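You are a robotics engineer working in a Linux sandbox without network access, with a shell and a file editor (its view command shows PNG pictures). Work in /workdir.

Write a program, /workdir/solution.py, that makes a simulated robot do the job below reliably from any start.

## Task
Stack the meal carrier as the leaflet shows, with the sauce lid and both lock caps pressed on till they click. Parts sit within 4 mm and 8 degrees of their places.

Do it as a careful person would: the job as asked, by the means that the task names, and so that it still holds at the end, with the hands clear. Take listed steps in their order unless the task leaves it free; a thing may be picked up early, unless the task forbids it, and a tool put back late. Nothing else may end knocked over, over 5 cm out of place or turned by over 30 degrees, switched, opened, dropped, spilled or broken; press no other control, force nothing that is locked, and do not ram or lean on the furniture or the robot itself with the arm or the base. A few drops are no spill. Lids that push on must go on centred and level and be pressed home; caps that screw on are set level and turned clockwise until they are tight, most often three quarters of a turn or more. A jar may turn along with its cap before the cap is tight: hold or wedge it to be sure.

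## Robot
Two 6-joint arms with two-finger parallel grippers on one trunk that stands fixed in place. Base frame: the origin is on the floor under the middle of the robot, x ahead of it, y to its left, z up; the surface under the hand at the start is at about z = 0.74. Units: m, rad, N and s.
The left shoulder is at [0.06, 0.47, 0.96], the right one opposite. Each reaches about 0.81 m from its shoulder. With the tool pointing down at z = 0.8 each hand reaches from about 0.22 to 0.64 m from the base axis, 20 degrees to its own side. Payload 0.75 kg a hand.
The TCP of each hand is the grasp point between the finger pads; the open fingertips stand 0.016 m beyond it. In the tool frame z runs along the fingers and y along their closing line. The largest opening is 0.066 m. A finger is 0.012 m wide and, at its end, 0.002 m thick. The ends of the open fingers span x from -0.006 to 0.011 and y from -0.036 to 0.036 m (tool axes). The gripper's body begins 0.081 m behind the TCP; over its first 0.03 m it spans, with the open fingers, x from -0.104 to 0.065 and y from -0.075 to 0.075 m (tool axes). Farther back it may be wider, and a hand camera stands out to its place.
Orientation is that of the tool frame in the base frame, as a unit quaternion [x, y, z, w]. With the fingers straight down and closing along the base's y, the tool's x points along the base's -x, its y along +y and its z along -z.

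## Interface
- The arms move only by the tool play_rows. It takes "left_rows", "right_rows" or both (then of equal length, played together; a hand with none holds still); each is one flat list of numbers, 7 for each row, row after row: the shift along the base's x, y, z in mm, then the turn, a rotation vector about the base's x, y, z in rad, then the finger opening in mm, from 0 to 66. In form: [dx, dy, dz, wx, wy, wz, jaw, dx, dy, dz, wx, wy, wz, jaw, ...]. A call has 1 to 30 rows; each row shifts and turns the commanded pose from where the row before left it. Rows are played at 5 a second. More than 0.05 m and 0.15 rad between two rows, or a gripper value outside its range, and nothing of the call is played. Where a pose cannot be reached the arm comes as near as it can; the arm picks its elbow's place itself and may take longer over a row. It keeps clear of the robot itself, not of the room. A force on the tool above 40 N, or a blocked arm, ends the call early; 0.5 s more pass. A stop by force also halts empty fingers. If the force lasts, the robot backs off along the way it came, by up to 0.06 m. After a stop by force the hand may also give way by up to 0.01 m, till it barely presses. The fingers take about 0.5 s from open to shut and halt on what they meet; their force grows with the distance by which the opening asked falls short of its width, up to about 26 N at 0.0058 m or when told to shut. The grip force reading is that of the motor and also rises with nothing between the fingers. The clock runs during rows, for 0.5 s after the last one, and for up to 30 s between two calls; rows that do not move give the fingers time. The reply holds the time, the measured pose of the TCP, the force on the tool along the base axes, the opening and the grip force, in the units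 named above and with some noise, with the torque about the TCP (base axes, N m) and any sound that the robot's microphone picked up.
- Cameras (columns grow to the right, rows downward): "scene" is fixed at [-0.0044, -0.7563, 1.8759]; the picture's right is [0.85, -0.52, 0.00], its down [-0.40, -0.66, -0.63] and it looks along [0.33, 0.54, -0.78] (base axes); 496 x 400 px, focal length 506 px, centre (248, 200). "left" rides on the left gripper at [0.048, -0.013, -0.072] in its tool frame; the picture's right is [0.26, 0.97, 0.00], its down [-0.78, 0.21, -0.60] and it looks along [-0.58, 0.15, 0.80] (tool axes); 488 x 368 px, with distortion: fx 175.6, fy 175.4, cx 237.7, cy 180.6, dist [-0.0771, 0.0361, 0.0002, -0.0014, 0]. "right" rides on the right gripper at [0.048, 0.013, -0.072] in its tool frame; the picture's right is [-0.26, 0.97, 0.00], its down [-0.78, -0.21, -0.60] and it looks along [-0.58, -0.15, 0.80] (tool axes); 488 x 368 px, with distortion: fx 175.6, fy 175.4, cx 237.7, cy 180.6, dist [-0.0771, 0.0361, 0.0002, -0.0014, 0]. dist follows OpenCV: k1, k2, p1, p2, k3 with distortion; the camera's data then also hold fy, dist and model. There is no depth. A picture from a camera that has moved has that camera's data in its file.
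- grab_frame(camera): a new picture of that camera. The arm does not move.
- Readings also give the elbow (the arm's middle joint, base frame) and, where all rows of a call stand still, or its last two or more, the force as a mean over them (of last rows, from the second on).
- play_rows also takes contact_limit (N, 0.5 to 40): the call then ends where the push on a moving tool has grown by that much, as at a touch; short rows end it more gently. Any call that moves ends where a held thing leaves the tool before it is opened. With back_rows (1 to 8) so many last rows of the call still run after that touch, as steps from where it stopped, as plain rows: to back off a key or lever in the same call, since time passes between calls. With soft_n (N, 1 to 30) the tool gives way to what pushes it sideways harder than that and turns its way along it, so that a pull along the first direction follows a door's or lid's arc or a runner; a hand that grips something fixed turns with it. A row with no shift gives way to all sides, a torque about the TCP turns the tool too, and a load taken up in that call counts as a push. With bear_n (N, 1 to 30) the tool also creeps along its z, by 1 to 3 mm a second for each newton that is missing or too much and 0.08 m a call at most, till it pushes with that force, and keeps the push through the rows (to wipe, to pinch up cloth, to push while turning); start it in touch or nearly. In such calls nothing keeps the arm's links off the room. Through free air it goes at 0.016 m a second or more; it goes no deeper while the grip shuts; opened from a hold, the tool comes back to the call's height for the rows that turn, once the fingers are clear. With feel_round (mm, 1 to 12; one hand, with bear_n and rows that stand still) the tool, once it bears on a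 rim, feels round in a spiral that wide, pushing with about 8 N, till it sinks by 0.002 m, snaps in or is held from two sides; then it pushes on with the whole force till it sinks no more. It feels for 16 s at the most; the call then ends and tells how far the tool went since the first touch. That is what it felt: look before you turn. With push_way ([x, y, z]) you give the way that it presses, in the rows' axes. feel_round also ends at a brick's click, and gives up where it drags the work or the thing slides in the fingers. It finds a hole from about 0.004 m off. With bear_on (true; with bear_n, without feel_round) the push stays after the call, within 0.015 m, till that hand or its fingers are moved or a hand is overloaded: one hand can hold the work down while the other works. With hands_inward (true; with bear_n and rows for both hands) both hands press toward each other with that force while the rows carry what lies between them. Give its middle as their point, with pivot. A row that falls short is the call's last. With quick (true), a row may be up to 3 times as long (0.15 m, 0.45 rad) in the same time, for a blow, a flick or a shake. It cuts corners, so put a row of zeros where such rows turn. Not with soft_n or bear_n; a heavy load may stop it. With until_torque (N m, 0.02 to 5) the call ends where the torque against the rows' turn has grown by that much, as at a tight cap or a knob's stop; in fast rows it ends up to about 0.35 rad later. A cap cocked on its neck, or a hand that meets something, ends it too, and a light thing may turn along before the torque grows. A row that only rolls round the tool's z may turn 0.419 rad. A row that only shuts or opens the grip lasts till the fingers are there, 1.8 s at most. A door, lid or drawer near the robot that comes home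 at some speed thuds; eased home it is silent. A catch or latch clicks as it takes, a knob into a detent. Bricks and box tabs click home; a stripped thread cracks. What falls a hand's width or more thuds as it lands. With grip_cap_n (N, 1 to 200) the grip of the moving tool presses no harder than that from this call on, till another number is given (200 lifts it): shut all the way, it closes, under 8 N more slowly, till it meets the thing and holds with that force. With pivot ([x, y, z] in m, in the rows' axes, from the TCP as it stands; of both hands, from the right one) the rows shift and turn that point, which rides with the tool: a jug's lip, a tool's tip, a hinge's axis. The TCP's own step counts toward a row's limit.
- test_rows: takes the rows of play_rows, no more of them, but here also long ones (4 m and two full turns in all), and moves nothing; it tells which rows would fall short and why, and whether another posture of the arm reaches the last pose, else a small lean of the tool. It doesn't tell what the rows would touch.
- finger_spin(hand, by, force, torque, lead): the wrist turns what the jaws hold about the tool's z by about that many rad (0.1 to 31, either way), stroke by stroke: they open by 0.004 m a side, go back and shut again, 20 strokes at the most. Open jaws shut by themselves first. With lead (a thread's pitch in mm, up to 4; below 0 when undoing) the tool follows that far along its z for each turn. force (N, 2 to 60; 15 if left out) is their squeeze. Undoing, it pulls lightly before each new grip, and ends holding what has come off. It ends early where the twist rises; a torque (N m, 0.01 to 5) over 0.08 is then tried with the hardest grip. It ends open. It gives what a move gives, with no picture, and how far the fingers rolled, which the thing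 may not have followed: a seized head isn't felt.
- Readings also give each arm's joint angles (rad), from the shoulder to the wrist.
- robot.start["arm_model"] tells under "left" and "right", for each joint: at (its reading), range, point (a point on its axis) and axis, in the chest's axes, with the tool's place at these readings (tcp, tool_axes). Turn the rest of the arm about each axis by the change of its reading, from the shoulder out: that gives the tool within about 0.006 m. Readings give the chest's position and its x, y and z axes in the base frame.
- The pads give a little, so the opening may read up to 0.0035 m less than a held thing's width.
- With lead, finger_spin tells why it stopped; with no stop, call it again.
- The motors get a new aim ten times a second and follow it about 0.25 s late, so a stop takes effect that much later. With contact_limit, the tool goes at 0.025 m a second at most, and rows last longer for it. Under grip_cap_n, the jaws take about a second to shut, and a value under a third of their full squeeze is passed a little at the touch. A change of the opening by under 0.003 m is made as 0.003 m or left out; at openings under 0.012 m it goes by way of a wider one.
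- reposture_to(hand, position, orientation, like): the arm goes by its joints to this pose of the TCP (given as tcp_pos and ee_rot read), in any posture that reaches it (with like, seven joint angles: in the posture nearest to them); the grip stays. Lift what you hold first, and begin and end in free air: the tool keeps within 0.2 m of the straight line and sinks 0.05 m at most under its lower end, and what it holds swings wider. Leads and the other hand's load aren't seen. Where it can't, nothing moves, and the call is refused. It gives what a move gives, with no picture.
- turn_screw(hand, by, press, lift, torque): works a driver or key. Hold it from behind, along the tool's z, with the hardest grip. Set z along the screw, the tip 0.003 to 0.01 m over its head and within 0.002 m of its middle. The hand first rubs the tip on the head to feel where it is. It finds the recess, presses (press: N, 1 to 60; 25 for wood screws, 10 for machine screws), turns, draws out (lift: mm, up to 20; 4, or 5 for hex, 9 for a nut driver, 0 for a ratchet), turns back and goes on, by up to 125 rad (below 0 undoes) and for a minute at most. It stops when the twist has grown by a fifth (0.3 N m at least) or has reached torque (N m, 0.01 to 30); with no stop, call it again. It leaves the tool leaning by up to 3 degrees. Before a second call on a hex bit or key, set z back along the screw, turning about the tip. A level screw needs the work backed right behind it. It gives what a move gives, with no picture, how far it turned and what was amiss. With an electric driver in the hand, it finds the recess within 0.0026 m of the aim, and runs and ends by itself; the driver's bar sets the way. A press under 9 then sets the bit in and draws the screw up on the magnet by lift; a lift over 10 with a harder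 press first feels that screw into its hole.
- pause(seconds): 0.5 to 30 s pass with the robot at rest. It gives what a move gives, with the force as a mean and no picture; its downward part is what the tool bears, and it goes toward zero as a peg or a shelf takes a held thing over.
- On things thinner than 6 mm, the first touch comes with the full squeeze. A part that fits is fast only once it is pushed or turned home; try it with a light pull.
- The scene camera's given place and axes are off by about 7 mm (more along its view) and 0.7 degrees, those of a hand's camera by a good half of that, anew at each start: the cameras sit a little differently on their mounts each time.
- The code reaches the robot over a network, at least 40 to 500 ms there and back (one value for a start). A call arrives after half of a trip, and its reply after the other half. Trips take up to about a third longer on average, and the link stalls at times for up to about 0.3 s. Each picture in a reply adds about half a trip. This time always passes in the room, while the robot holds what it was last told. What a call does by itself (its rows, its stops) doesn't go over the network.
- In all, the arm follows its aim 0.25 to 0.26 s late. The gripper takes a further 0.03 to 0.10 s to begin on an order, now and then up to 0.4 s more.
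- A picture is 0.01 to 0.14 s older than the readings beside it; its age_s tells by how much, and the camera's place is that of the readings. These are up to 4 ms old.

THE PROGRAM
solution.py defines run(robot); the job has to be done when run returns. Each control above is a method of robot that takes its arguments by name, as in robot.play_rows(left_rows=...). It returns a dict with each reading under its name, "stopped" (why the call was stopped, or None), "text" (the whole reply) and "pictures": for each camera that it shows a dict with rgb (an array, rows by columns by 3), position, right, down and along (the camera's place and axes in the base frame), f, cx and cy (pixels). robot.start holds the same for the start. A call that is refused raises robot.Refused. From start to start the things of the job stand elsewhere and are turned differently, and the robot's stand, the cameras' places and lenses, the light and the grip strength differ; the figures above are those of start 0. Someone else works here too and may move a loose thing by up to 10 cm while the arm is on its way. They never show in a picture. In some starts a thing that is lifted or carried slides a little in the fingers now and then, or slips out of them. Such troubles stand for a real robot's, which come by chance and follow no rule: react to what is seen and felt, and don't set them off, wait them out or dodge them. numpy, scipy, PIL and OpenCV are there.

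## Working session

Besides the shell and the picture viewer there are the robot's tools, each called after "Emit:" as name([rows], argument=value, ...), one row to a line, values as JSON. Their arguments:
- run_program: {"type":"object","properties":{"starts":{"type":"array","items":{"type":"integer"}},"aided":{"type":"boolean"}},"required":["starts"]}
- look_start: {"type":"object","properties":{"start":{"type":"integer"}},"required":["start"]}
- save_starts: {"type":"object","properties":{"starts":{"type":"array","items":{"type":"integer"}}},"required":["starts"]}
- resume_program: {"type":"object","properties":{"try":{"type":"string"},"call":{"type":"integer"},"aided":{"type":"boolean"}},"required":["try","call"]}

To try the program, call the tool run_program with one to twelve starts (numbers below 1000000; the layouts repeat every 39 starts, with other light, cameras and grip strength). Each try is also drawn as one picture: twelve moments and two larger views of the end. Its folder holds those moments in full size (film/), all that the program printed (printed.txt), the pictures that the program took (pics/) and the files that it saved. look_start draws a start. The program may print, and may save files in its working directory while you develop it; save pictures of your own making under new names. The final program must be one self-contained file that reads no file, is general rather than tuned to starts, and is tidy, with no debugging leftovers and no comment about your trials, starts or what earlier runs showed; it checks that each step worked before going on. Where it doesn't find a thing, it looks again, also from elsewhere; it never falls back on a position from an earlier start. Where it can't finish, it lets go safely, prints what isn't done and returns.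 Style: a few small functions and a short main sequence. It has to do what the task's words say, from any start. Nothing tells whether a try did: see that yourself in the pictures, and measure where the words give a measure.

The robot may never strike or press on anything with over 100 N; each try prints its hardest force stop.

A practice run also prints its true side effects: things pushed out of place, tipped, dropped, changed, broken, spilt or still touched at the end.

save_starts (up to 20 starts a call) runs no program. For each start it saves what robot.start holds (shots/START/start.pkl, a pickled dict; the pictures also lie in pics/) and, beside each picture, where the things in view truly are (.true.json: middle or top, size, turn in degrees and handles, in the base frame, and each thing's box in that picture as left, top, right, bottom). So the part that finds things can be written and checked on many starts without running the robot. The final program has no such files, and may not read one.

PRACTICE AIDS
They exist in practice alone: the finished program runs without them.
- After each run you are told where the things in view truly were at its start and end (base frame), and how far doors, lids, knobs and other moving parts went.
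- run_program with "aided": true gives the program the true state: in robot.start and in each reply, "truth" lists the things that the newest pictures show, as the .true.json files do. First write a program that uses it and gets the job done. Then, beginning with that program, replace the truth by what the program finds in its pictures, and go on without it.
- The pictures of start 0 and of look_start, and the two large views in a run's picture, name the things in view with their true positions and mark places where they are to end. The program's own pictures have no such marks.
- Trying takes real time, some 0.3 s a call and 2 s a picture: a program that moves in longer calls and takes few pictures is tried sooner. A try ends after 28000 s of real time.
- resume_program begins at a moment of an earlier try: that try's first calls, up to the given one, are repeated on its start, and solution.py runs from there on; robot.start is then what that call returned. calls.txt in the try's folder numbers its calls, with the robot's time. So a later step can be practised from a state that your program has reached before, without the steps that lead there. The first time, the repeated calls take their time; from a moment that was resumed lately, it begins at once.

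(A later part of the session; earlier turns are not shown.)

```bash
cd /workdir; cat v/plan_a.txt v/plan_b.txt; ls /tmp/bash_jobs.1000/a1ad7b8de0ac; cat /tmp/bash_jobs.1000/a1ad7b8de0ac/rc; wc -l src/*; ps aux | grep plan.py | head
```

```text
0 ( han:l0 ) fra:l60 pot:l25 div:r15 lid:r25 pot:l0 st:r0 sl:r0 lid:r25 pot:l0 lid:r15 han:l15 cap:r25 cap:r15 sim 584 pics 141 cpu 32
1 ( han:l0 ) ( sl:r0 ) fra:l60 pot:l25 div:r15 lid:r25 pot:l0 st:r0 sl:r0 lid:r25 pot:l0 lid:r15 han:l15 ( !!lock cap: it cannot be reached ( !!lock cap: it cannot be reached ( !!lock cap: it cannot be reached ( !!lock cap: it cannot be reached !!Not done: it cannot be reached sim 536 pics 125 cpu 40
2 ( han:l15 ) fra:r60 pot:l25 div:r15 lid:r25 pot:l12 ( st:r25 ) st:r0 sl:r0 lid:r0 pot:l0 lid:r15 han:l15 cap:r15 cap:r15 sim 623 pics 147 cpu 35
3 ( lid:l15 !!lid: there is no free way ( lid:l0 ) ( lid:r25 ) ( han:l0 ) fra:l60 pot:l25 div:r15 lid:l0 pot:l0 st:r0 ( !!sauce lid: it cannot be reached ( !!sauce lid: it cannot be reached ( !!sauce lid: it cannot be reached ( !!sauce lid: it cannot be reached !!Not done: it cannot be reached sim 372 pics 82 cpu 65
4 ( pot:l0 ) ( han:l15 ) fra:r45 pot:l25 div:r15 lid:r0 pot:l12 ( st:r25 ) st:r0 sl:r0 lid:r0 pot:l0 lid:r15 han:l15 cap:r15 cap:r15 sim 642 pics 153 cpu 45
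5 ( pot:l0 ) ( han:l15 ) ( cap:l15 ) fra:r45 pot:l12 div:r15 lid:r25 pot:l0 st:r0 sl:r0 lid:r25 pot:l0 lid:r15 han:l15 cap:l0 cap:r15 sim 651 pics 153 cpu 38
6 ( han:l0 ) fra:r45 pot:l12 div:r17~7 lid:r0 pot:l0 st:r0 ( sl:r15 ) sl:r0 ( !!lid: it cannot be reached ( !!lid: it cannot be reached ( !!lid: it cannot be reached ( !!lid: it cannot be reached !!Not done: it cannot be reached sim 358 pics 81 cpu 32
7 ( pot:l0 ) ( han:l15 ) fra:r45 pot:l25 div:r15 lid:r0 pot:l0 ( st:r15 ) st:r0 sl:r0 lid:r0 pot:l0 lid:r15 han:l15 cap:r15 cap:r25 sim 640 pics 153 cpu 39
8 ( pot:l0 ) ( han:r0 ) fra:r45 pot:l25 div:r15 lid:r25 pot:l12 st:r0 sl:r0 lid:r25 pot:l0 lid:r15 han:r25 cap:r15 cap:r40 sim 614 pics 147 cpu 34
9 ( han:l15 ) fra:l45 pot:l25 div:r15 lid:r25 pot:l0 ( !!sauce tub: it cannot be reached ( !!sauce tub: it cannot be reached ( !!sauce tub: it cannot be reached ( !!sauce tub: it cannot be reached !!Not done: it cannot be reached sim 244 pics 53 cpu 16
10 ( lid:l25 !!lid: there is no free way ( lid:l15 ) ( han:l15 ) fra:l45 pot:l25 div:r15 lid:l0 pot:l0 ( !!sauce tub: it cannot be reached ( !!sauce tub: it cannot be reached ( !!sauce tub: it cannot be reached ( !!sauce tub: it cannot be reached !!Not done: it cannot be reached sim 292 pics 65 cpu 58
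11 ( han:l0 ) ( st:l15 ) fra:l60 pot:l25 div:r15 lid:r25 pot:l0 st:l0 sl:r0 lid:r25 pot:l0 lid:r15 han:l15 cap:r40 cap:r33 sim 604 pics 147 cpu 32
12 ( han:l0 ) ( cap:l15 ) fra:l60 pot:l25 div:r15 lid:r25 pot:l0 ( !!sauce tub: it cannot be reached ( !!sauce tub: it cannot be reached ( !!sauce tub: it cannot be reached ( !!sauce tub: it cannot be reached !!Not done: it cannot be reached sim 273 pics 59 cpu 22
13 ( han:r0 ) fra:r60 pot:l25 div:r17~7 lid:r25 pot:l12 st:r0 ( !!sauce lid: it cannot be reached ( !!sauce lid: it cannot be reached ( !!sauce lid: it cannot be reached ( !!sauce lid: it cannot be reached !!Not done: it cannot be reached sim 286 pics 64 cpu 23
14 ( han:l0 ) ( cap:r0 ) fra:l60 pot:l25 div:r15 lid:r25 pot:l0 ( !!sauce tub: it cannot be reached ( !!sauce tub: it cannot be reached ( !!sauce tub: it cannot be reached ( !!sauce tub: it cannot be reached !!Not done: it cannot be reached sim 278 pics 59 cpu 24
15 ( han:r15 ) fra:r60 pot:l12 div:r15 lid:r0 pot:l12 st:r0 ( sl:r40 ) sl:r0 lid:r0 pot:l0 lid:r15 han:r15 cap:r33 cap:r15 sim 608 pics 147 cpu 38
16 ( han:l15 ) fra:r45 pot:l12 div:r15 lid:r0 pot:l12 ( st:r33 ) st:r0 sl:r0 lid:r25 pot:l0 lid:r15 han:l15 cap:r15 cap:r15 sim 608 pics 147 cpu 48
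20 ( pot:l0 ) ( han:r0 ) fra:r45 pot:l25 div:r15 lid:r25 pot:l0 st:r0 sl:r0 lid:r25 pot:l0 lid:r15 han:r25 cap:r33 cap:r15 sim 621 pics 147 cpu 38
21 ( pot:l0 ) ( han:l15 ) fra:r45 pot:l25 div:r15 lid:r0 pot:l0 st:r0 sl:r0 lid:r0 pot:l0 lid:r15 han:l15 cap:r15 cap:r15 sim 613 pics 147 cpu 35
22 ( han:l0 ) fra:l45 pot:l25 div:r15 lid:r25 pot:l0 ( !!sauce tub: it cannot be reached ( !!sauce tub: it cannot be reached ( !!sauce tub: it cannot be reached ( !!sauce tub: it cannot be reached !!Not done: it cannot be reached sim 240 pics 53 cpu 25
23 ( lid:l15 ) ( han:l0 ) fra:l60 pot:l25 div:r15 lid:l25 pot:l0 st:r0 ( !!sauce lid: it cannot be reached ( !!sauce lid: it cannot be reached ( !!sauce lid: it cannot be reached ( !!sauce lid: it cannot be reached !!Not done: it cannot be reached sim 313 pics 70 cpu 26
24 ( han:l0 ) fra:l60 pot:l25 div:r15 lid:r25 pot:l0 ( !!sauce tub: it cannot be reached ( !!sauce tub: it cannot be reached ( !!sauce tub: it cannot be reached ( !!sauce tub: it cannot be reached !!Not done: it cannot be reached sim 244 pics 53 cpu 14
25 pot:l25 div:r15 lid:r25 pot:l0 ( !!sauce tub: it cannot be reached ( !!sauce tub: it cannot be reached ( !!sauce tub: it cannot be reached ( !!sauce tub: it cannot be reached !!Not done: it cannot be reached sim 192 pics 44 cpu 18
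26 ( pot:l0 ) ( han:r0 ) fra:r45 pot:l12 div:r15 lid:r0 pot:l12 st:r0 sl:r0 lid:r25 pot:l0 lid:r15 han:r25 cap:r15 cap:r15 sim 614 pics 147 cpu 35
27 ( han:l0 ) fra:r45 pot:l12 div:r26~21 lid:r0 pot:l12 st:r0 sl:r0 ( !!lid: it cannot be reached ( !!lid: it cannot be reached ( !!lid: it cannot be reached ( !!lid: it cannot be reached !!Not done: it cannot be reached sim 322 pics 75 cpu 28
28 ( han:l0 ) fra:l60 pot:l25 div:r15 lid:r25 pot:l0 ( !!sauce tub: it cannot be reached ( !!sauce tub: it cannot be reached ( !!sauce tub: it cannot be reached ( !!sauce tub: it cannot be reached !!Not done: it cannot be reached sim 249 pics 53 cpu 21
29 ( pot:l0 ) fra:l45 pot:l25 div:r15 lid:r25 pot:l12 st:r0 ( sl:r15 ) sl:r0 lid:r25 pot:l0 lid:r15 han:r33 cap:r15 cap:r25 sim 608 pics 147 cpu 45
30 ( han:l0 ) fra:r60 pot:l25 div:r15 lid:r25 pot:l0 ( !!sauce tub: it cannot be reached ( !!sauce tub: it cannot be reached ( !!sauce tub: it cannot be reached ( !!sauce tub: it cannot be reached !!Not done: it cannot be reached sim 246 pics 53 cpu 16
31 ( han:l0 ) ( st:l15 ) fra:r45 pot:l12 div:r15 lid:r25 pot:l0 st:l0 ( sl:r15 ) sl:r0 lid:r25 pot:l0 lid:r15 han:l15 ( !!lock cap: it cannot be reached ( !!lock cap: it cannot be reached ( !!lock cap: it cannot be reached ( !!lock cap: it cannot be reached !!Not done: it cannot be reached sim 558 pics 131 cpu 48
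32 ( han:l0 ) fra:l60 pot:l25 div:r15 lid:r25 pot:l12 st:r0 sl:r0 lid:r25 pot:l0 lid:r15 han:l15 cap:r15 cap:r25 sim 569 pics 141 cpu 21
33 ( lid:l15 ) ( han:l15 ) fra:l45 pot:l25 div:r15 lid:l25 pot:l0 ( st:l33 ) st:l0 ( !!sauce lid: it cannot be reached ( !!sauce lid: it cannot be reached ( !!sauce lid: it cannot be reached ( !!sauce lid: it cannot be reached !!Not done: it cannot be reached sim 340 pics 76 cpu 34
34 ( pot:l0 ) ( han:l15 ) fra:r45 pot:l25 div:r15 lid:r0 pot:l0 st:r0 ( sl:r15 ) sl:r0 lid:r0 pot:l0 lid:r15 han:l15 cap:r15 cap:r40 sim 631 pics 153 cpu 41
35 ( han:l0 ) fra:r45 pot:l12 div:r15 lid:r25 pot:l12 st:r0 ( sl:r25 ) sl:r0 lid:r25 pot:l0 lid:r15 han:l15 cap:r15 ( cap:r0 ) ( cap:r0 ) ( cap:r0 ) !!lock cap: no grip suits its place ( cap:r0 ) ( cap:r0 ) ( cap:r0 ) !!lock cap: no grip suits its place ( cap:r0 ) ( cap:r0 ) ( cap:r0 ) !!lock cap: no grip suits its place ( cap:r0 ) ( cap:r0 ) ( cap:r0 ) !!lock cap: no grip suits its place !!Not done: no grip suits its place sim 813 pics 208 cpu 161
36 ( han:l0 ) fra:l60 pot:l25 div:r15 lid:r25 pot:l0 ( !!sauce tub: it cannot be reached ( !!sauce tub: it cannot be reached ( !!sauce tub: it cannot be reached ( !!sauce tub: it cannot be reached !!Not done: it cannot be reached sim 239 pics 53 cpu 23
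pid
stderr
stdout
waiter
  146 src/1_geometry.py
  149 src/2_shapes.py
  287 src/3_vision.py
  183 src/4_arm.py
  188 src/5_world.py
  161 src/6_planner.py
  215 src/7_job.py
  234 src/8_task.py
 1563 total
agent     5477  0.0  0.0   4320  2648 ?        S    08:12   0:00 grep plan.pycat: /tmp/bash_jobs.1000/a1ad7b8de0ac/rc: No such file or directory
```

```bash
cd /workdir; cat src/1_geometry* src/2_shapes*
```

```text
"""Stack the meal carrier as its leaflet shows.

The parts are found by laying their known outlines over the pictures of the two hand cameras.
One Kalman filter holds the places of the parts together with the arms' own errors, so every
picture also calibrates the arm that took it. Poses are 4 x 4 matrices, in metres.
"""
import functools
from collections import namedtuple

import cv2
import numpy as np
from scipy.linalg import block_diag
from scipy.sparse.csgraph import dijkstra
from scipy.spatial import ConvexHull, cKDTree
from scipy.spatial.transform import Rotation

MM = 0.001
DEG = np.pi / 180
TABLE = 0.74
DICE = np.random.default_rng(0)


# ---------------------------------------------------------------- poses

def pose(position=(0, 0, 0), turn=(0, 0, 0)):
    """Poses from positions and rotation vectors; both may be arrays."""
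    position, turn = np.broadcast_arrays(np.asarray(position, float), np.asarray(turn, float))
    T = np.zeros(turn.shape[:-1] + (4, 4))
    T[..., :3, :3] = Rotation.from_rotvec(turn.reshape(-1, 3).copy()).as_matrix().reshape(turn.shape + (3,))
    T[..., :3, 3], T[..., 3, 3] = position, 1
    return T


def about(axis, angle):
    """Turns about one axis (0, 1 or 2)."""
    i, j = (axis + 1) % 3, (axis + 2) % 3
    T = np.zeros(np.shape(angle) + (4, 4))
    T[..., axis, axis] = T[..., 3, 3] = 1
    T[..., i, i] = T[..., j, j] = np.cos(angle)
    T[..., j, i], T[..., i, j] = np.sin(angle), -np.sin(angle)
    return T


def shift(x=0.0, y=0.0, z=0.0):
    T = np.zeros(np.broadcast(x, y, z).shape + (4, 4)) + np.eye(4)
    T[..., 0, 3], T[..., 1, 3], T[..., 2, 3] = x, y, z
    return T


def twist(step):
    """The pose for a small step: three angles, then three lengths."""
    return pose(step[..., 3:], step[..., :3])


def turn_of(T):
    return Rotation.from_matrix(T[..., :3, :3]).as_rotvec()


def yaw_of(T):
    return np.arctan2(T[..., 1, 0] - T[..., 0, 1], T[..., 0, 0] + T[..., 1, 1])


def tilt_of(T):
    return np.arccos(np.clip(T[..., 2, 2], -1, 1))


def carry(T, points):
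    return points @ np.swapaxes(T[..., :3, :3], -1, -2) + T[..., None, :3, 3]


def adjoint(T):
    """Takes steps in the frame T to steps in the frame that T is given in."""
    R = T[:3, :3]
    return np.block([[R, 0 * R], [np.cross(T[:3, 3], R.T).T, R]])


def size(vectors):
    return np.sqrt((vectors * vectors).sum(-1))


def unit(vectors):
    return vectors / (size(vectors)[..., None] + 1e-12)


def spread(low, high, step):
    return np.linspace(low, high, int(abs(high - low) / step) + 2)


def rim(radius, z, step):
    angle = spread(0, 2 * np.pi, step / max(radius, step))[:-1]
    return np.c_[radius * np.cos(angle), radius * np.sin(angle), z + 0 * angle]


inv = np.linalg.inv


# ---------------------------------------------------------------- solids

class Tube:
    """A tube, or with no bore a cylinder, along the z axis of `at`. Lengths are in mm."""

    def __init__(self, radius, bore, low, high, at=np.eye(4), step=4):
        self.radius, self.bore, self.low, self.high = np.array([radius, bore, low, high]) * MM
        self.back = inv(at)
        rings = [(r, z) for r in {radius, bore} - {0} for z in spread(low, high, step)]
        rings += [(r, z) for r in spread(bore, radius, step)[:-1] for z in (low, high)]
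        self.skin = carry(at, np.vstack([rim(r, z, step) for r, z in rings]) * MM)

    def hides(self, points, eye, margin=0.4 * MM):
        """Which of the points this solid, shrunk by the margin, hides from the eye."""
        start = carry(self.back, points)
        ray = carry(self.back, eye[None]) - start + 1e-9
        flat = (ray[:, :2] ** 2).sum(1)
        middle = -(start[:, :2] * ray[:, :2]).sum(1) / flat
        miss = ((start[:, :2] + middle[:, None] * ray[:, :2]) ** 2).sum(1)
        outer, inner = (np.sqrt(np.maximum(r * r - miss, 0) / flat)
                        for r in (self.radius - margin, self.bore and self.bore + margin))
        low, high = ((z - start[:, 2]) / ray[:, 2] for z in (self.low + margin, self.high - margin))
        enter = np.maximum(np.minimum(low, high), np.maximum(middle - outer, 0))
        leave = np.minimum(np.maximum(low, high), np.minimum(middle + outer, 1))
        return (enter < leave) & ((enter < middle - inner) | (leave > middle + inner))


class Block:
    """The convex solid round some corners, given in mm."""

    def __init__(self, corners, step=4):
        hull = ConvexHull(np.array(corners) * MM)
        self.planes = np.unique(hull.equations.round(9), axis=0)
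        skin = []
        for a, b, c in hull.points[hull.simplices]:
            n = int(max(size(a - b), size(b - c), size(c - a)) / (step * MM)) + 1
            i, j = np.tril_indices(n + 1)
            skin.append(a + np.outer(i / n, b - a) + np.outer(j / n, c - b))
        skin = np.vstack(skin)
        self.skin = skin[np.unique((skin / (step * MM)).round(), axis=0, return_index=True)[1]]

    def hides(self, points, eye, margin=0.4 * MM):
        height = points @ self.planes[:, :3].T + self.planes[:, 3] + margin
        climb = (eye - points) @ self.planes[:, :3].T + 1e-12
        cross = -height / climb
        return np.where(climb < 0, cross, 0).max(1).clip(0) < np.where(climb > 0, cross, 1).min(1).clip(None, 1)


def corners(xs, ys, zs):
    return [(x, y, z) for x in xs for y in ys for z in zs]


# ---------------------------------------------------------------- the parts' shapes

class Shape:
    """Solids, edges to look for and spots of known colour, in mm from the middle of the foot."""

    def __init__(self, turns=0):
        self.turns = turns    # in how many turns about z it looks the same; 0 if it is round
        self.yaws = (0, 2 * np.pi / max(turns, 1))
        self.solids, self.edges, self.spots = [], np.zeros((0, 9)), np.zeros((0, 4))
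        self.skin = np.zeros((0, 3))

    def solid(self, *solids):
        self.solids += solids
        self.skin = np.vstack([self.skin] + [solid.skin for solid in solids])
        return self

    def near(self, points, eye):
        """Whether any line from these points to the eye comes near the shape."""
        low, high = self.skin[::7].min(0), self.skin[::7].max(0)
        off = size(np.cross((low + high) / 2 - eye, unit(points - eye)))
        return (off < size(high - low) / 2 + 0.005).any()

    def edge(self, points, tangents, step, weight, radius=0):
        """Rows of point, tangent, spacing, weight and, on a cylinder's axis, the way to its outline."""
        rows = np.c_[points * MM, tangents, np.tile([step * MM, weight, radius * MM], (len(points), 1))]
        self.edges = np.vstack([self.edges, rows])
        return self

    def circle(self, radius, z, weight=1.0, x=0):
        step = np.sqrt(radius) * 0.7
        points = rim(radius, z, step)
        return self.edge(points + [x, 0, 0], np.cross([0, 0, 1], points) / radius, step, weight)

    def line(self, *path, weight=1.0, radius=0):
        for a, b in zip(np.array(path, float), np.array(path[1:], float)):
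            n = int(np.sqrt(size(b - a)) * 1.5)
            points = a + np.outer(np.arange(0.5, n) / n, b - a)
            for side in {radius, -radius}:
                self.edge(points, np.tile(unit(b - a), (n, 1)), size(b - a) / n, weight, side)
        return self

    def tube(self, radius, bore, low, high, x=0, weight=1.0):
        self.solid(Tube(radius, bore, low, high, shift(x * MM)))
        return self.line((x, 0, low), (x, 0, high), weight=weight, radius=radius) if weight else self

    def paint(self, colour, points):
        rows = np.c_[np.array(points) * MM, np.full(len(points), list(COLOURS).index(colour))]
        self.spots = np.vstack([self.spots, rows])
        return self


def pot_shape(colour=None):
    pot = Shape(2 if colour else 0).tube(57.4, 55.2, 0, 54.8).tube(55.2, 0, 0, 3, weight=0)
    pot.circle(57.4, 54.8).circle(55.2, 54.8).circle(57.4, 0).circle(55.2, 3, 0.3)
    if colour:
        pot.paint(colour, np.vstack([rim(57.6, 15, 20), rim(57.6, 30, 20)]))
        for x in (-71, 71):
            pot.tube(12.5, 5, 38.5, 50.4, x).circle(12.5, 50.4, x=x).circle(7, 50.4, x=x).circle(12.5, 38.5, x=x)
    if colour == "blue":
        pot.solid(*(Block(corners((-5, 5), (47.5 * s, 55 * s), (3, 44))) for s in (-1, 1)))
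    if colour == "yellow":
        pot.tube(25.4, 22, 3, 9.4, weight=0).circle(25.4, 9.4, 0.5)
    return pot


def lid_shape():
    lid = Shape().tube(58.6, 51.4, 14, 16, weight=0).tube(53, 50.5, 0, 14, weight=0).tube(51, 0, 0, 2, weight=0)
    lid.circle(58.6, 15.8).circle(51.4, 16).circle(49.4, 2, 0.5)
    return lid.tube(8.6, 0, 2, 15.6).circle(8.4, 15.5).circle(8.6, 2).paint("black", rim(5, 15.6, 5))


def frame_shape():
    frame = Shape(2).tube(61, 0, 0, 5, weight=0).solid(Block(corners((-83, 83), (-12, 12), (0, 5))))
    frame.circle(61, 4.8).circle(61, 0, 0.5)
    for s in (-1, 1):
        frame.tube(3.9, 0, 5, 197, 71 * s).circle(3, 198, x=71 * s)
        frame.line((60 * s, 12, 4.8), (83.3 * s, 12, 4.8), (83.3 * s, -12, 4.8), (60 * s, -12, 4.8))
    return frame


def handle_shape():
    handle = Shape(2).solid(Block(corners((-62, 62), (-11.2, 11.2), (0, 7))),
                            Tube(8.8, 0, -37, 37, shift(z=0.0352) @ about(1, 90 * DEG)))
    handle.line((-35, 0, 35.2), (35, 0, 35.2), radius=8.8).paint("wood", corners(range(-30, 31, 6), [0], [44]))
    for s in (-1, 1):
        handle.solid(Block(corners((35 * s, 38 * s), (-8, 8), (7, 40))))
        handle.tube(12, 5, 0, 8, 71 * s, 0).circle(12, 8, x=71 * s).circle(6.6, 8, x=71 * s).circle(12, 0, x=71 * s)
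        handle.line((-62, 11.3 * s, 7), (62, 11.3 * s, 7)).line((-62, 11.2 * s, 0), (62, 11.2 * s, 0))
    return handle


def puck_shape(radius, height, colour):
    puck = Shape().tube(radius, 0, 0, height).circle(radius, height).circle(radius, 0)
    return puck.paint(colour, np.vstack([rim(radius * 0.3, height, 5), rim(radius * 0.65, height, 5)]))


def cap_shape():
    cap = Shape().tube(9.7, 0, 0, 19).tube(7.6, 0, 19, 21, weight=0)
    cap.circle(9.7, 19, 0.7).circle(7.6, 21, 0.5).circle(9.7, 0)
    return cap.paint("black", np.vstack([rim(4, 21, 6), rim(9.8, 10, 8), rim(4, 0, 6)]))


def divider_shape(shape=None, y=0, z=0):
    divider = (shape or Shape(2)).solid(Block(corners((-53.5, 53.5), (y - 1.6, y + 1.6), (z, z + 34))))
    for face in (y - 1.6, y + 1.6):
        divider.line(*[(x, face, z + h) for x, h in ((-53.5, 0), (-53.5, 34), (53.5, 34), (53.5, 0), (-53.5, 0))])
    return divider


def board_shape():
    board = Shape(1).solid(Block(corners((-75, 75), (-80, 80), (0, 9))))
    board.solid(*(Block(corners((x - 7, x + 7), (y - 3, y + 3), (9, 23))) for x in (-40, 40) for y in (45, 55)))
    for z, weight in ((0, 0.5), (9, 1)):
        board.line((-75, -80, z), (75, -80, z), (75, 80, z), (-75, 80, z), (-75, -80, z), weight=weight)
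    return board


def leaflet_shape():
    face = [(-210, -96, 2), (210, -96, 2), (210, 53, 265), (-210, 53, 265)]
    leaflet = Shape(1).solid(Block(face + corners((-210, 210), (-92,), (0,)) + corners((-210, 210), (57,), (263,)), 8))
    leaflet.solid(Block(corners((-210, 210), (-90, 96), (0,)) + corners((-210, 210), (54,), (250,)), 10))
    leaflet.yaws = (-120 * DEG, -60 * DEG)    # it faces the robot
    marks = [(x, -97 + 149 * t, 2 + 263 * t) for x in range(-190, 191, 38) for t in (0.05, 0.95)]
    return leaflet.line(*face, face[0]).paint("white", marks)


# Mean and spread of brightness, red and blue, as logarithms against the table's colour.
COLOURS = {"black": ((-0.7, -0.04, 0.14), (0.3, 0.08, 0.09)),
           "blue": ((-0.4, -0.3, 0.48), (0.6, 0.17, 0.2)),
           "yellow": ((-0.1, 0.1, -0.8), (0.5, 0.15, 0.3)),
           "red": ((-0.5, 0.65, 0), (0.6, 0.25, 0.15)),
           "green": ((-0.2, -0.58, -0.3), (0.5, 0.17, 0.15)),
           "wood": ((-0.25, 0.24, -0.13), (0.35, 0.09, 0.1)),
           "white": ((0.42, -0.09, 0.16), (0.22, 0.07, 0.08))}

FINGER = [corners((0, 8), (0, 2), (16,)) + corners((19,), (3, 23), (-38,)) + corners((-25, 19), (5, 25), (-56,)),
          corners((19, 27), (4, 25), (-43, -54)) + corners((19,), (4, 25), (-37, -58)),
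          corners((-19, 19), (5, 25), (-56, -76))]
GRIPPER = [corners((-17, 17), (-75, 75), (-75, -98)), corners((-104, 0), (-21, 21), (-81, -130)),
           corners((20, 66), (-35, 35), (-62, -110)), corners((-33, 33), (-36, 36), (-98, -215))]


@functools.cache
def hand_shape(opening, whole=True):
    """A gripper in its tool frame, or just its fingers, at an opening in whole mm."""
    fingers = [Block((np.array(hull) + [0, opening / 2, 0]) * [1, side, 1], 5) for hull in FINGER for side in (-1, 1)]
    return Shape().solid(*fingers, *(Block(hull, 8) for hull in GRIPPER if whole))
```

```bash
cd /workdir; cat src/3_vision*
```

```text
# ---------------------------------------------------------------- what is known of the places

class Belief:
    """The joint covariance of all that is estimated; each body owns a slot in it."""

    def __init__(self):
        self.cov, self.bodies = np.zeros((0, 0)), []

    def enrol(self, body, sigma):
        self.bodies.append(body)
        self.cov = block_diag(self.cov, np.diag(np.square(sigma)))
        return slice(len(self.cov) - len(sigma), len(self.cov))

    def dismiss(self, body):
        """Forget the body that was enrolled last."""
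        self.bodies.remove(body)
        self.cov = self.cov[:body.slot.start, :body.slot.start]

    def fade(self, slot, keep, cov):
        """Keep only a share of what ties this slot to the others, and add fresh doubt."""
        self.cov[slot] *= keep
        self.cov[:, slot] *= keep
        self.cov[slot, slot] += cov

    def learn(self, jacobian, prior, step, posterior):
        """Take in that some quantity was measured to lie `step` from where it was expected."""
        gain = self.cov @ jacobian.T @ inv(prior)
        self.cov -= gain @ (prior - posterior) @ gain.T
        self.cov = (self.cov + self.cov.T) / 2
        for body in self.bodies:
            body.correct(gain[body.slot] @ step)


def doubt(tilt, yaw, side, height):
    """Standard deviations of a pose, from degrees and mm."""
    return np.array([tilt * DEG, tilt * DEG, yaw * DEG, side * MM, side * MM, height * MM])


class Body:
    """Something rigid whose pose is estimated relative to its parent (None: the table)."""

    def __init__(self, belief, local, sigma, parent=None):
        self.belief, self.local, self.parent = belief, local, parent
        self.slot = belief.enrol(self, sigma)

    def pose(self):
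        return self.parent.pose() @ self.local if self.parent else self.local

    def jacobian(self):
        J = self.parent.jacobian() if self.parent else np.zeros((6, len(self.belief.cov)))
        J[:, self.slot] = adjoint(self.pose())
        return J

    def correct(self, step):
        self.local = self.local @ twist(step)

    def reset(self, T, sigma, parent=None, frame=np.eye(4)):
        """Start afresh at the pose T, with doubts that hold in a frame of the body."""
        self.parent, self.local = parent, inv(parent.pose()) @ T if parent else T
        self.loosen(sigma, frame, keep=0)

    def loosen(self, sigma, frame=np.eye(4), keep=1):
        root = adjoint(frame) * sigma
        self.belief.fade(self.slot, keep, root @ root.T)


# ---------------------------------------------------------------- pictures

def blur(image, sigma):
    return cv2.GaussianBlur(image, (0, 0), sigma)


def sample(image, pixels):
    flat = pixels.reshape(-1, pixels.shape[-2], 2).astype(np.float32)
    values = cv2.remap(image, flat, None, cv2.INTER_LINEAR, borderMode=cv2.BORDER_CONSTANT)
    return values.reshape(pixels.shape[:-1] + image.shape[2:])


def edge_field(image):
    """For each pixel, how clear an edge it is and which way it faces (as a doubled angle)."""
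    dx, dy = (cv2.Sobel(image, -1, *order, scale=1 / 8) for order in ((1, 0), (0, 1)))
    xx, xy, yy = (cv2.transform(a * b, np.ones((1, 3))) for a, b in ((dx, dx), (dx, dy), (dy, dy)))
    return np.dstack([xx - yy, 2 * xy]) / (blur(xx + yy, 1.5) + 2)[..., None]


def doubled(normals):
    x, y = normals[..., 0], normals[..., 1]
    return np.stack([x * x - y * y, 2 * x * y], -1)


Match = namedtuple("Match", "step cov quality weight tint")


class View:
    """One picture of a hand camera, and the means to hold shapes against it."""

    def __init__(self, arm, picture, screens=()):
        self.arm, self.q, self.opening, self.screens = arm, arm.q, round(arm.width / MM), list(screens)
        self.focal = np.array([picture["f"], picture["fy"]])
        self.centre = np.array([picture["cx"], picture["cy"]]) - 0.5
        self.lens = np.array(picture["dist"])
        self.rgb = picture["rgb"].astype(np.float32) / 255
        self.image = blur(100 * np.sqrt(self.rgb + 0.02), 0.5)
        self.place()

    def place(self):
        """Work out where the camera was, what its fingers leave free, and the colours."""
        self.pose = self.arm.camera_at(self.q)
        self.free = self.free_pixels()
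        field = edge_field(self.image) * self.free[..., None]
        self.fields = {sigma: blur(field, sigma) * sigma / 2 for sigma in (1.5, 3)}
        table = self.pixels(carry(inv(self.pose), TABLE_POINTS))
        logs = np.log(self.rgb + 0.04)
        seen = sample(self.free, table) > 0.99
        logs = logs - np.median(sample(logs, table)[seen] if seen.sum() > 20 else logs[self.free > 0], axis=0)
        tones = cv2.transform(logs, np.array([[0.3, 0.5, 0.2], [1, -1, 0], [0, -1, 1]]))
        self.colours = [self.free * np.exp(-0.5 * cv2.transform(((tones - np.float32(mean)) / np.float32(width)) ** 2, np.ones((1, 3))))
                        for mean, width in COLOURS.values()]

    def free_pixels(self):
        rows, columns = self.rgb.shape[:2]
        grid = np.stack(np.meshgrid(np.arange(1.5, columns, 4), np.arange(1.5, rows, 4)), -1)
        rays = cv2.undistortPoints((grid.reshape(-1, 1, 2) - self.centre) / self.focal, np.eye(3), self.lens)
        mount = self.arm.camera.local
        ends = carry(mount, np.c_[rays[:, 0], np.ones(len(rays))])
        hidden = sum(solid.hides(ends, mount[:3, 3], -1.2 * MM) for solid in hand_shape(self.opening, False).solids)
        free = cv2.resize((hidden == 0).astype(np.float32).reshape(grid.shape[:2]), (columns, rows), interpolation=0)
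        return cv2.erode(free, np.ones((5, 5)), borderValue=0)

    def pixels(self, points):
        """Project points given in the camera's frame; those behind it land outside the picture."""
        depth = np.maximum(points[..., 2], 1e-3)
        x, y = points[..., 0] / depth, points[..., 1] / depth
        square = np.minimum(x * x + y * y, 5)
        k1, k2, p1, p2 = self.lens[:4]
        gain = 1 + square * (k1 + k2 * square) + 2 * (p1 * y + p2 * x).clip(-0.1, 0.1)
        return np.stack([x * gain + p2 * square, y * gain + p1 * square], -1) * self.focal + self.centre

    def trace(self, edges, T):
        """Edge points of a shape at the pose T in the camera: places, pixels, normals, weights."""
        points = carry(T, edges[:, :3])
        tangents = edges[:, 3:6] @ np.swapaxes(T[..., :3, :3], -1, -2)
        away = points - tangents * (points * tangents).sum(-1, keepdims=True)
        lean = (edges[:, 8] / size(away)).clip(-0.9, 0.9)[..., None]
        points = points + lean * (np.sqrt(1 - lean ** 2) * np.cross(tangents, away) - lean * away)
        pixels = self.pixels(points)
        along = self.pixels(points + tangents * 1e-4) - pixels
        weights = edges[:, 7] * np.minimum(size(along) * 1e4 * edges[:, 6] / 3, 1)
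        return points, pixels, unit(along[..., ::-1] * [1, -1]), weights

    def score(self, edges, spots, T, sigma):
        """How well the picture bears out edges and colours at each of the poses T."""
        _, pixels, normals, weights = self.trace(edges, T)
        total = ((sample(self.fields[sigma], pixels) * doubled(normals)).sum(-1) * weights).sum(-1)
        return total + self.colour_match(spots, T).sum(-1) * SPOT_WEIGHT

    def colour_match(self, spots, T):
        if not len(spots):
            return np.zeros(T.shape[:-2] + (0,))
        return sample(self.colours[int(spots[0, 3])], self.pixels(carry(T, spots[:, :3])))

    def nearest_edges(self, pixels, normals, reach):
        """For each pixel, how far along its normal the best edge lies, and how clear it is (0 to 1)."""
        steps = np.arange(-reach - 1, reach + 1.01, 0.5)
        across = pixels[:, None] + steps[:, None] * normals[:, None]
        along = normals[:, None, ::-1] * [1, -1]
        profiles = [sample(self.image, across + k * along) for k in (-1, 0, 1)]
        mean = sum(profiles) / 3
        slope = size(mean[:, 2:] - mean[:, :-2]) - 0.5 * size(profiles[2] - profiles[0])[:, 1:-1]
        before, here, after = slope[:, :-2], slope[:, 1:-1], slope[:, 2:]
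        offsets = steps[2:-2] + 0.25 * (before - after) / np.minimum(before - 2 * here + after, -1e-6)
        clear = np.where((here >= before) & (here > after) & (here > 0), here ** 2 / (here ** 2 + 6), 0)
        best = np.arange(len(pixels)), (clear * np.exp(-(steps[2:-2] / reach) ** 2)).argmax(1)
        return offsets[best].clip(-reach, reach), clear[best]

    def align(self, edges, T, prior, step):
        """Pull the shape onto the picture's edges: the step from T, its covariance, each point's support."""
        for reach in (4, 2.5, 1.5, 1.5):
            here = T @ twist(step)
            points, pixels, normals, weights = self.trace(edges, here)
            slack = np.hypot(1, self.focal[0] * SHAPE_ERROR / points[:, 2])
            moved = self.trace(edges, here @ twist(np.eye(6) * 1e-5))[1]
            J = ((moved - pixels) * normals).sum(-1).T * 1e5
            offsets, clear = self.nearest_edges(pixels, normals, reach)
            change = np.zeros(6)
            for _ in range(3):
                support = clear / (1 + ((offsets - J @ change) / (0.3 + 0.35 * reach) / slack) ** 2) ** 2
                weighted = J.T * weights * support / (EDGE_VARIANCE * slack ** 2)
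                posterior = inv(weighted @ J + inv(prior))
                change = posterior @ (weighted @ offsets - np.linalg.solve(prior, step))
            step = step + change
        return step, posterior, support * weights, weights

    def fit(self, edges, spots, T, prior):
        """The likeliest step from T within the prior, its covariance, and the share of edges borne out."""
        few = edges[::len(edges) // 100 + 1]
        steps = DICE.normal(size=(1500, 6))
        steps[0] = 0
        odds = (steps ** 2).sum(1)
        steps = steps @ np.linalg.cholesky(prior).T
        shifts = self.pixels(carry(T @ twist(steps[:40]), few[:, :3]))
        wander = np.median(size(shifts - shifts[0]))
        count = int(np.clip(12 * wander ** 2, 1, len(steps)))
        scores = self.score(few, spots, T @ twist(steps[:count]), 3 if wander > 4 else 1.5)
        results = []
        for i in np.argsort(0.2 * odds[:count] - scores)[:int(np.clip(wander * 1.5, 1, 10))]:
            step, posterior, support, weights = self.align(edges, T, prior, steps[i])
            colour = self.colour_match(spots, T @ twist(step))
            merit = support.sum() + SPOT_WEIGHT * colour.sum() - 0.5 * step @ np.linalg.solve(prior, step)
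            tint = min(1, (colour.sum() + 1) / (0.3 * len(colour) + 1))
            results.append((merit, step, posterior, support.sum() / weights.sum(), weights.sum(), tint))
        return Match(*max(results, key=lambda result: result[0])[1:])

    def covers(self, T):
        """Whether the place T lies in or near the picture."""
        return (abs(self.pixels((inv(self.pose) @ T)[:3, 3]) - self.centre) < self.centre + 60).all()

    def visible(self, shape, T, screens):
        """The edges and spots of a shape at T (in the world) that none of the screens (shape, pose) hides."""
        relative = inv(self.pose) @ T
        points = np.vstack([self.trace(shape.edges, relative)[0], carry(relative, shape.spots[:, :3])])
        shown = sample(self.free, self.pixels(points)) > 0.99
        for screen, S in screens if shown.any() else ():
            back = inv(S) @ self.pose
            local = carry(back, points)
            if screen.near(local[shown], back[:3, 3]):
                for solid in screen.solids:
                    shown &= ~solid.hides(local, back[:3, 3])
        return shape.edges[shown[:len(shape.edges)]], shape.spots[shown[len(shape.edges):]]


SPOT_WEIGHT = 1.0
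EDGE_VARIANCE = 0.7
SHAPE_ERROR = 0.5 * MM
TABLE_POINTS = np.array(corners(spread(0.22, 0.7, 0.02), spread(-0.55, 0.5, 0.02), [TABLE]))


class Chart:
    """Maps, seen from straight above, of the edges and colours that some views show at a given height."""
    CELL = 2.5 * MM

    def __init__(self, views, low=(0.17, -0.85), high=(0.95, 0.65)):
        self.views, self.levels = views, {}
        self.grid = np.dstack(np.meshgrid(*(np.arange(a, b, self.CELL) for a, b in zip(low, high)), [0.0]))

    def level(self, z):
        z = round(z / 0.005) * 0.005
        if z not in self.levels:
            total, count = 0, 0.25
            for view in self.views:
                points = carry(inv(view.pose), self.grid + [0, 0, z]).astype(np.float32)
                pixels = view.pixels(points).astype(np.float32)
                weight = cv2.erode(sample(view.free, pixels), None) * np.minimum(0.42 / size(points), 1) ** 4
                maps = [edge_field(sample(view.image, pixels))] + [sample(c, pixels) for c in view.colours]
                total, count = total + np.dstack(maps) * weight[..., None], count + weight
            self.levels[z] = [np.pad(blur(layer / count, 1.2), 100) for layer in np.moveaxis(total, 2, 0)]
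        return self.levels[z]

    def scores(self, shape, T):
        """How well the shape fits, posed as T but shifted to each second cell."""
        edges = shape.edges[(abs(shape.edges[:, 5]) < 0.1) & (shape.edges[:, 8] == 0)]
        edges = edges[::len(edges) // 120 + 1]
        facing = -doubled(edges[:, 3:6] @ T[:3, :3].T) * edges[:, 7:8] / len(edges)
        terms = [(p, layer, w[layer]) for p, w in zip(carry(T, edges[:, :3]), facing) for layer in (0, 1)]
        terms += [(p, 2 + int(colour), 0.6 / len(shape.spots))
                  for p, colour in zip(carry(T, shape.spots[:, :3]), shape.spots[:, 3])]
        rows, columns = self.grid.shape[:2]
        total = np.zeros(self.grid[::2, ::2].shape[:2], np.float32)
        for p, layer, weight in terms:
            x, y = (p[:2] / self.CELL).round().astype(int) + 100
            total += np.float32(weight) * self.level(p[2])[layer][y:y + rows:2, x:x + columns:2]
        return total

    def candidates(self, shape, allowed, count, height=TABLE):
        """The best upright poses of a shape on allowed cells."""
        step = max(0.007 / size(shape.edges[:, :2]).max(), 3 * DEG)
        yaws = spread(*shape.yaws, step)[:-1] if shape.turns else [0]
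        scores = np.array([self.scores(shape, shift(z=height) @ about(2, yaw)) for yaw in yaws])
        cells = self.grid[::2, ::2]
        best = scores.max(0) * allowed(cells)
        for _ in range(count):
            i, j = np.unravel_index(best.argmax(), best.shape)
            if best[i, j] > 0.08:
                yield shift(*cells[i, j, :2], height) @ about(2, yaws[scores[:, i, j].argmax()])
            best[size(cells - cells[i, j]) < 0.025] = 0
```

```bash
cd /workdir; cat src/4_arm*
```

```text
# ---------------------------------------------------------------- the arms

UPPER, FOREARM, HAND, CRANK = 0.30584, 0.3, 0.2, 0.1958
ARM_DOUBT = np.r_[np.array([1, 0.6, 0.6, 3, 2.5, 3]) * DEG, np.full(3, 5 * MM)]
WOBBLE = np.array([0.12, 0.12, 0.12, 0.25, 0.25, 0.25]) * DEG


class Linkage:
    """An arm's kinematics, with estimated errors of its joints and of its shoulder's place."""

    def __init__(self, belief, side):
        self.belief, self.side, self.sign = belief, side, -1 if side == "left" else 1
        self.shoulder = np.array([0.06, -0.47 * self.sign, 0.96])
        self.error = np.zeros(15)    # lasting joint errors, shoulder, passing joint errors
        self.slot = belief.enrol(self, np.r_[ARM_DOUBT, WOBBLE])
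        self.q = self.settled = np.zeros(6)
        mount = pose((0.0484, 0.0128 * self.sign, -0.0722)) @ about(2, (90 + 14.9 * self.sign) * DEG) @ about(0, -36.66 * DEG)
        self.camera = Body(belief, mount, doubt(0.4, 0.4, 3.5, 3.5), self)

    def links(self, q, true=True):
        """The frames of the six joints and of the tool, as they truly are or as the robot reads them."""
        q = (q + true * (self.error[:6] + self.error[9:])) * [self.sign, 1, 1, self.sign, 1, self.sign]
        waist = shift(*self.shoulder + true * self.error[6:9]) @ about(2, q[..., 0])
        upper = waist @ about(1, q[..., 1])
        fore = upper @ shift(0.0595, 0, 0.3) @ about(1, q[..., 2])
        wrist = fore @ shift(z=FOREARM) @ about(2, q[..., 3])
        bend = wrist @ about(1, q[..., 4])
        roll = bend @ about(2, q[..., 5])
        return waist, upper, fore, wrist, bend, roll, roll @ shift(z=HAND)

    def pose(self):
        return self.links(self.q)[-1]

    def camera_at(self, q):
        return self.links(q)[-1] @ self.camera.local

    def joints(self, T):
        """The readings at which the tool truly has the poses T; not a number where out of reach."""
        w = T[..., :3, 3] - HAND * T[..., :3, 2] - self.shoulder - self.error[6:9]
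        cos = (size(w) ** 2 - UPPER ** 2 - FOREARM ** 2) / (2 * UPPER * FOREARM)
        bend = np.arccos(np.where(cos < 1.03, cos.clip(-1, 0.99), np.nan))
        waist = np.arctan2(w[..., 1], w[..., 0])
        lean = np.arctan2(size(w[..., :2]), w[..., 2]) - np.arctan2(FOREARM * np.sin(bend), UPPER + FOREARM * np.cos(bend))
        M = about(1, -lean - bend) @ about(2, -waist) @ T
        q = np.stack([waist, lean - CRANK, bend + CRANK, np.arctan2(M[..., 1, 2], M[..., 0, 2]), tilt_of(M),
                      np.arctan2(M[..., 2, 1], -M[..., 2, 0])], -1)
        return q * [self.sign, 1, 1, self.sign, 1, self.sign] - self.error[:6] - self.error[9:]

    def axes(self):
        """The step of the world that a unit turn of each joint stands for."""
        frames = self.links(self.q)
        return np.array([adjoint(T)[:, axis] * (self.sign if axis == 2 else 1)
                         for T, axis in zip(frames, (2, 1, 1, 2, 1, 2))]).T

    def jacobian(self):
        J, axes = np.zeros((6, len(self.belief.cov))), self.axes()
        J[:, self.slot] = np.hstack([axes, np.eye(6)[:, 3:], axes])
        return J

    def correct(self, step):
        self.error = self.error + step

    def settle(self):
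        """Forget the passing errors, the more the farther the arm has gone."""
        keep = np.exp(-size(self.q - self.settled) / 0.6)
        self.settled = self.q
        self.error[9:] *= keep
        self.belief.fade(slice(self.slot.start + 9, self.slot.stop), keep, np.diag(WOBBLE ** 2) * (1 - keep ** 2))

    def read(self, reply):
        """Take the joint readings, refined by the finer reading of the tool's position."""
        self.q = np.delete(reply[self.side + "_joint angles"], 2)
        self.width = reply[self.side + "_grip_width"]
        tcp = self.links(self.q + np.vstack([np.zeros(6), np.eye(6) * 1e-5]), False)[-1][:, :3, 3]
        J = (tcp[1:] - tcp[0]).T * 1e5
        self.q = self.q + J.T @ np.linalg.solve(J @ J.T + 0.01 * np.eye(3), reply[self.side + "_tcp_pos"] - tcp[0])


STIFFNESS = np.array([43, 265, 227, 10.4, 37, 10.4])     # of the joints, in N m / rad
FRICTION = np.array([2, 14, 7, 1.5, 2, 1.5]) * 1e-3      # by how much a moving joint trails its aim
SAG = np.array([0, 22, 5, 0, 0, 0]) * 1e-3
LOWEST = np.array([-2.2, -1.2, CRANK + 0.2, -2.6, 0.26, -2.87])
HIGHEST = np.array([2.2, 1.15, 2.7, 2.6, 2.08, 2.87])


class Trouble(Exception):
    """A step did not work out."""


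class Arm(Linkage):
    """Moves one arm, making up for the sag and the friction of its joints."""

    def __init__(self, robot, belief, side):
        super().__init__(belief, side)
        self.robot, self.jaw, self.held, self.heard = robot, 66, None, ""
        self.read(robot.start)
        self.sag, self.aim = SAG.copy(), self.q - SAG

    def strain(self, q):
        """The cost of postures: it rises toward the joints' limits and is infinite beyond them."""
        room = np.minimum(q - LOWEST, HIGHEST - q)
        return np.where(room > 0, np.exp(-abs(room) / 0.17), np.inf).sum(-1) * 2

    def play(self, aims, rest=1, **options):
        """Send joint aims as rows. Tells whether all of them were played."""
        aims = [self.aim, *aims]
        T = self.links(np.array(aims + aims[-1:] * rest), False)[-1]
        rows = np.c_[np.diff(T[:, :3, 3], axis=0) / MM, turn_of(T[1:] @ inv(T[:-1])), np.full(len(T) - 1, self.jaw)]
        self.aim = aims[-1]
        for chunk in np.array_split(rows, (len(rows) + 29) // 30):
            try:
                reply = self.robot.play_rows(**{self.side + "_rows": chunk.ravel().tolist()}, **options)
            except self.robot.Refused:
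                self.aim = self.q - self.sag
                raise Trouble("the robot refused the move") from None
            self.read(reply)
            self.heard += str(reply.get("heard", ""))
            if reply["stopped"] or "out of reach" in reply["text"]:
                self.sag, self.aim = SAG.copy(), self.q - SAG
                if self.held and "left the tool" in str(reply["stopped"]):
                    self.held.reset(self.held.pose(), doubt(5, 5, 10, 10))
                    self.held = None
                    raise Trouble("it slipped out of the fingers")
                return False
        return True

    def follow(self, path, stride=0.045, touching=False, **options):
        """Go through these joint readings, at most `stride` metres a row."""
        aims, last, lead = [self.aim], self.q, self.aim - self.q + self.sag
        for q in path:
            moving = abs(q - last) > 0.0006
            lead = np.where(moving, np.sign(q - last) * FRICTION, lead)
            aim, last = np.where(moving | (len(path) > 1), q - self.sag + lead, aims[-1]), q
            T = self.links(np.linspace(aims[-1], aim, 21), False)[-1]
            rows = 20 * max(size(np.diff(T[:, :3, 3], axis=0)).max() / stride, size(turn_of(T[1:] @ inv(T[:-1]))).max() / 0.14)
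            aims += list(np.linspace(aims[-1], aim, int(rows) + 2)[1:])
        played = self.play(aims[1:], **options)
        if played and not touching:
            self.sag += np.where(moving, 0.6 * (self.q - last), 0)
        return played

    def line(self, T, stride=0.015, **options):
        """Take the tool straight to the pose T."""
        start = self.pose()
        shares = spread(0, 1, stride / (size(T[:3, 3] - start[:3, 3]) + 1e-9))[1:, None]
        poses = pose(turn=shares * turn_of(T @ inv(start))) @ start
        poses[:, :3, 3] = start[:3, 3] + shares * (T[:3, 3] - start[:3, 3])
        path = self.joints(poses)
        if not (abs(np.diff(np.vstack([self.q, path]), axis=0)) < 1).all():
            raise Trouble("out of reach")
        return self.follow(path, **options)

    def tool_jacobian(self):
        """How the tool turns and how its tip shifts with each joint."""
        return adjoint(shift(*-self.pose()[:3, 3])) @ self.axes()

    def home_in(self, T, tolerance):
        """Nudge the tool to the pose T, sparing the two joints that stick the most."""
        weights = 1 / np.array([0.008, 0.008, 0.006, 0.0003, 0.0003, 0.001])
        for _ in range(7):
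            error = np.r_[turn_of(T @ inv(self.pose())), T[:3, 3] - self.pose()[:3, 3]]
            if size(error * [0.03, 0.03, 0.04, 1, 1, 0.4]) < tolerance:
                break
            J, choices = self.tool_jacobian() * weights[:, None], []
            for spared, cost in (([1, 2], 0), ([2], 4), ([1], 5), ([], 9)):
                step = np.linalg.pinv(J * ~np.isin(range(6), spared), 1e-9) @ (error * weights)
                choices.append((cost + size(J @ step - error * weights) ** 2 + size(step / 0.1) ** 2, step))
            self.follow([self.q + min(choices, key=lambda choice: choice[0])[1].clip(-0.2, 0.2)])

    def press(self, T, force):
        """Go toward the pose T, and push down with this force on arriving there."""
        q = self.joints(T)
        if np.isnan(q).any():
            raise Trouble("out of reach")
        push = -force * self.tool_jacobian()[5] / STIFFNESS
        aim = q - self.sag + push + np.clip(push + q - self.q, -FRICTION, FRICTION)
        self.play(list(np.linspace(self.aim, aim, 6)[1:]), rest=2)

    def grip(self, jaw):
        self.jaw = jaw
        self.play([], rest=3)
```

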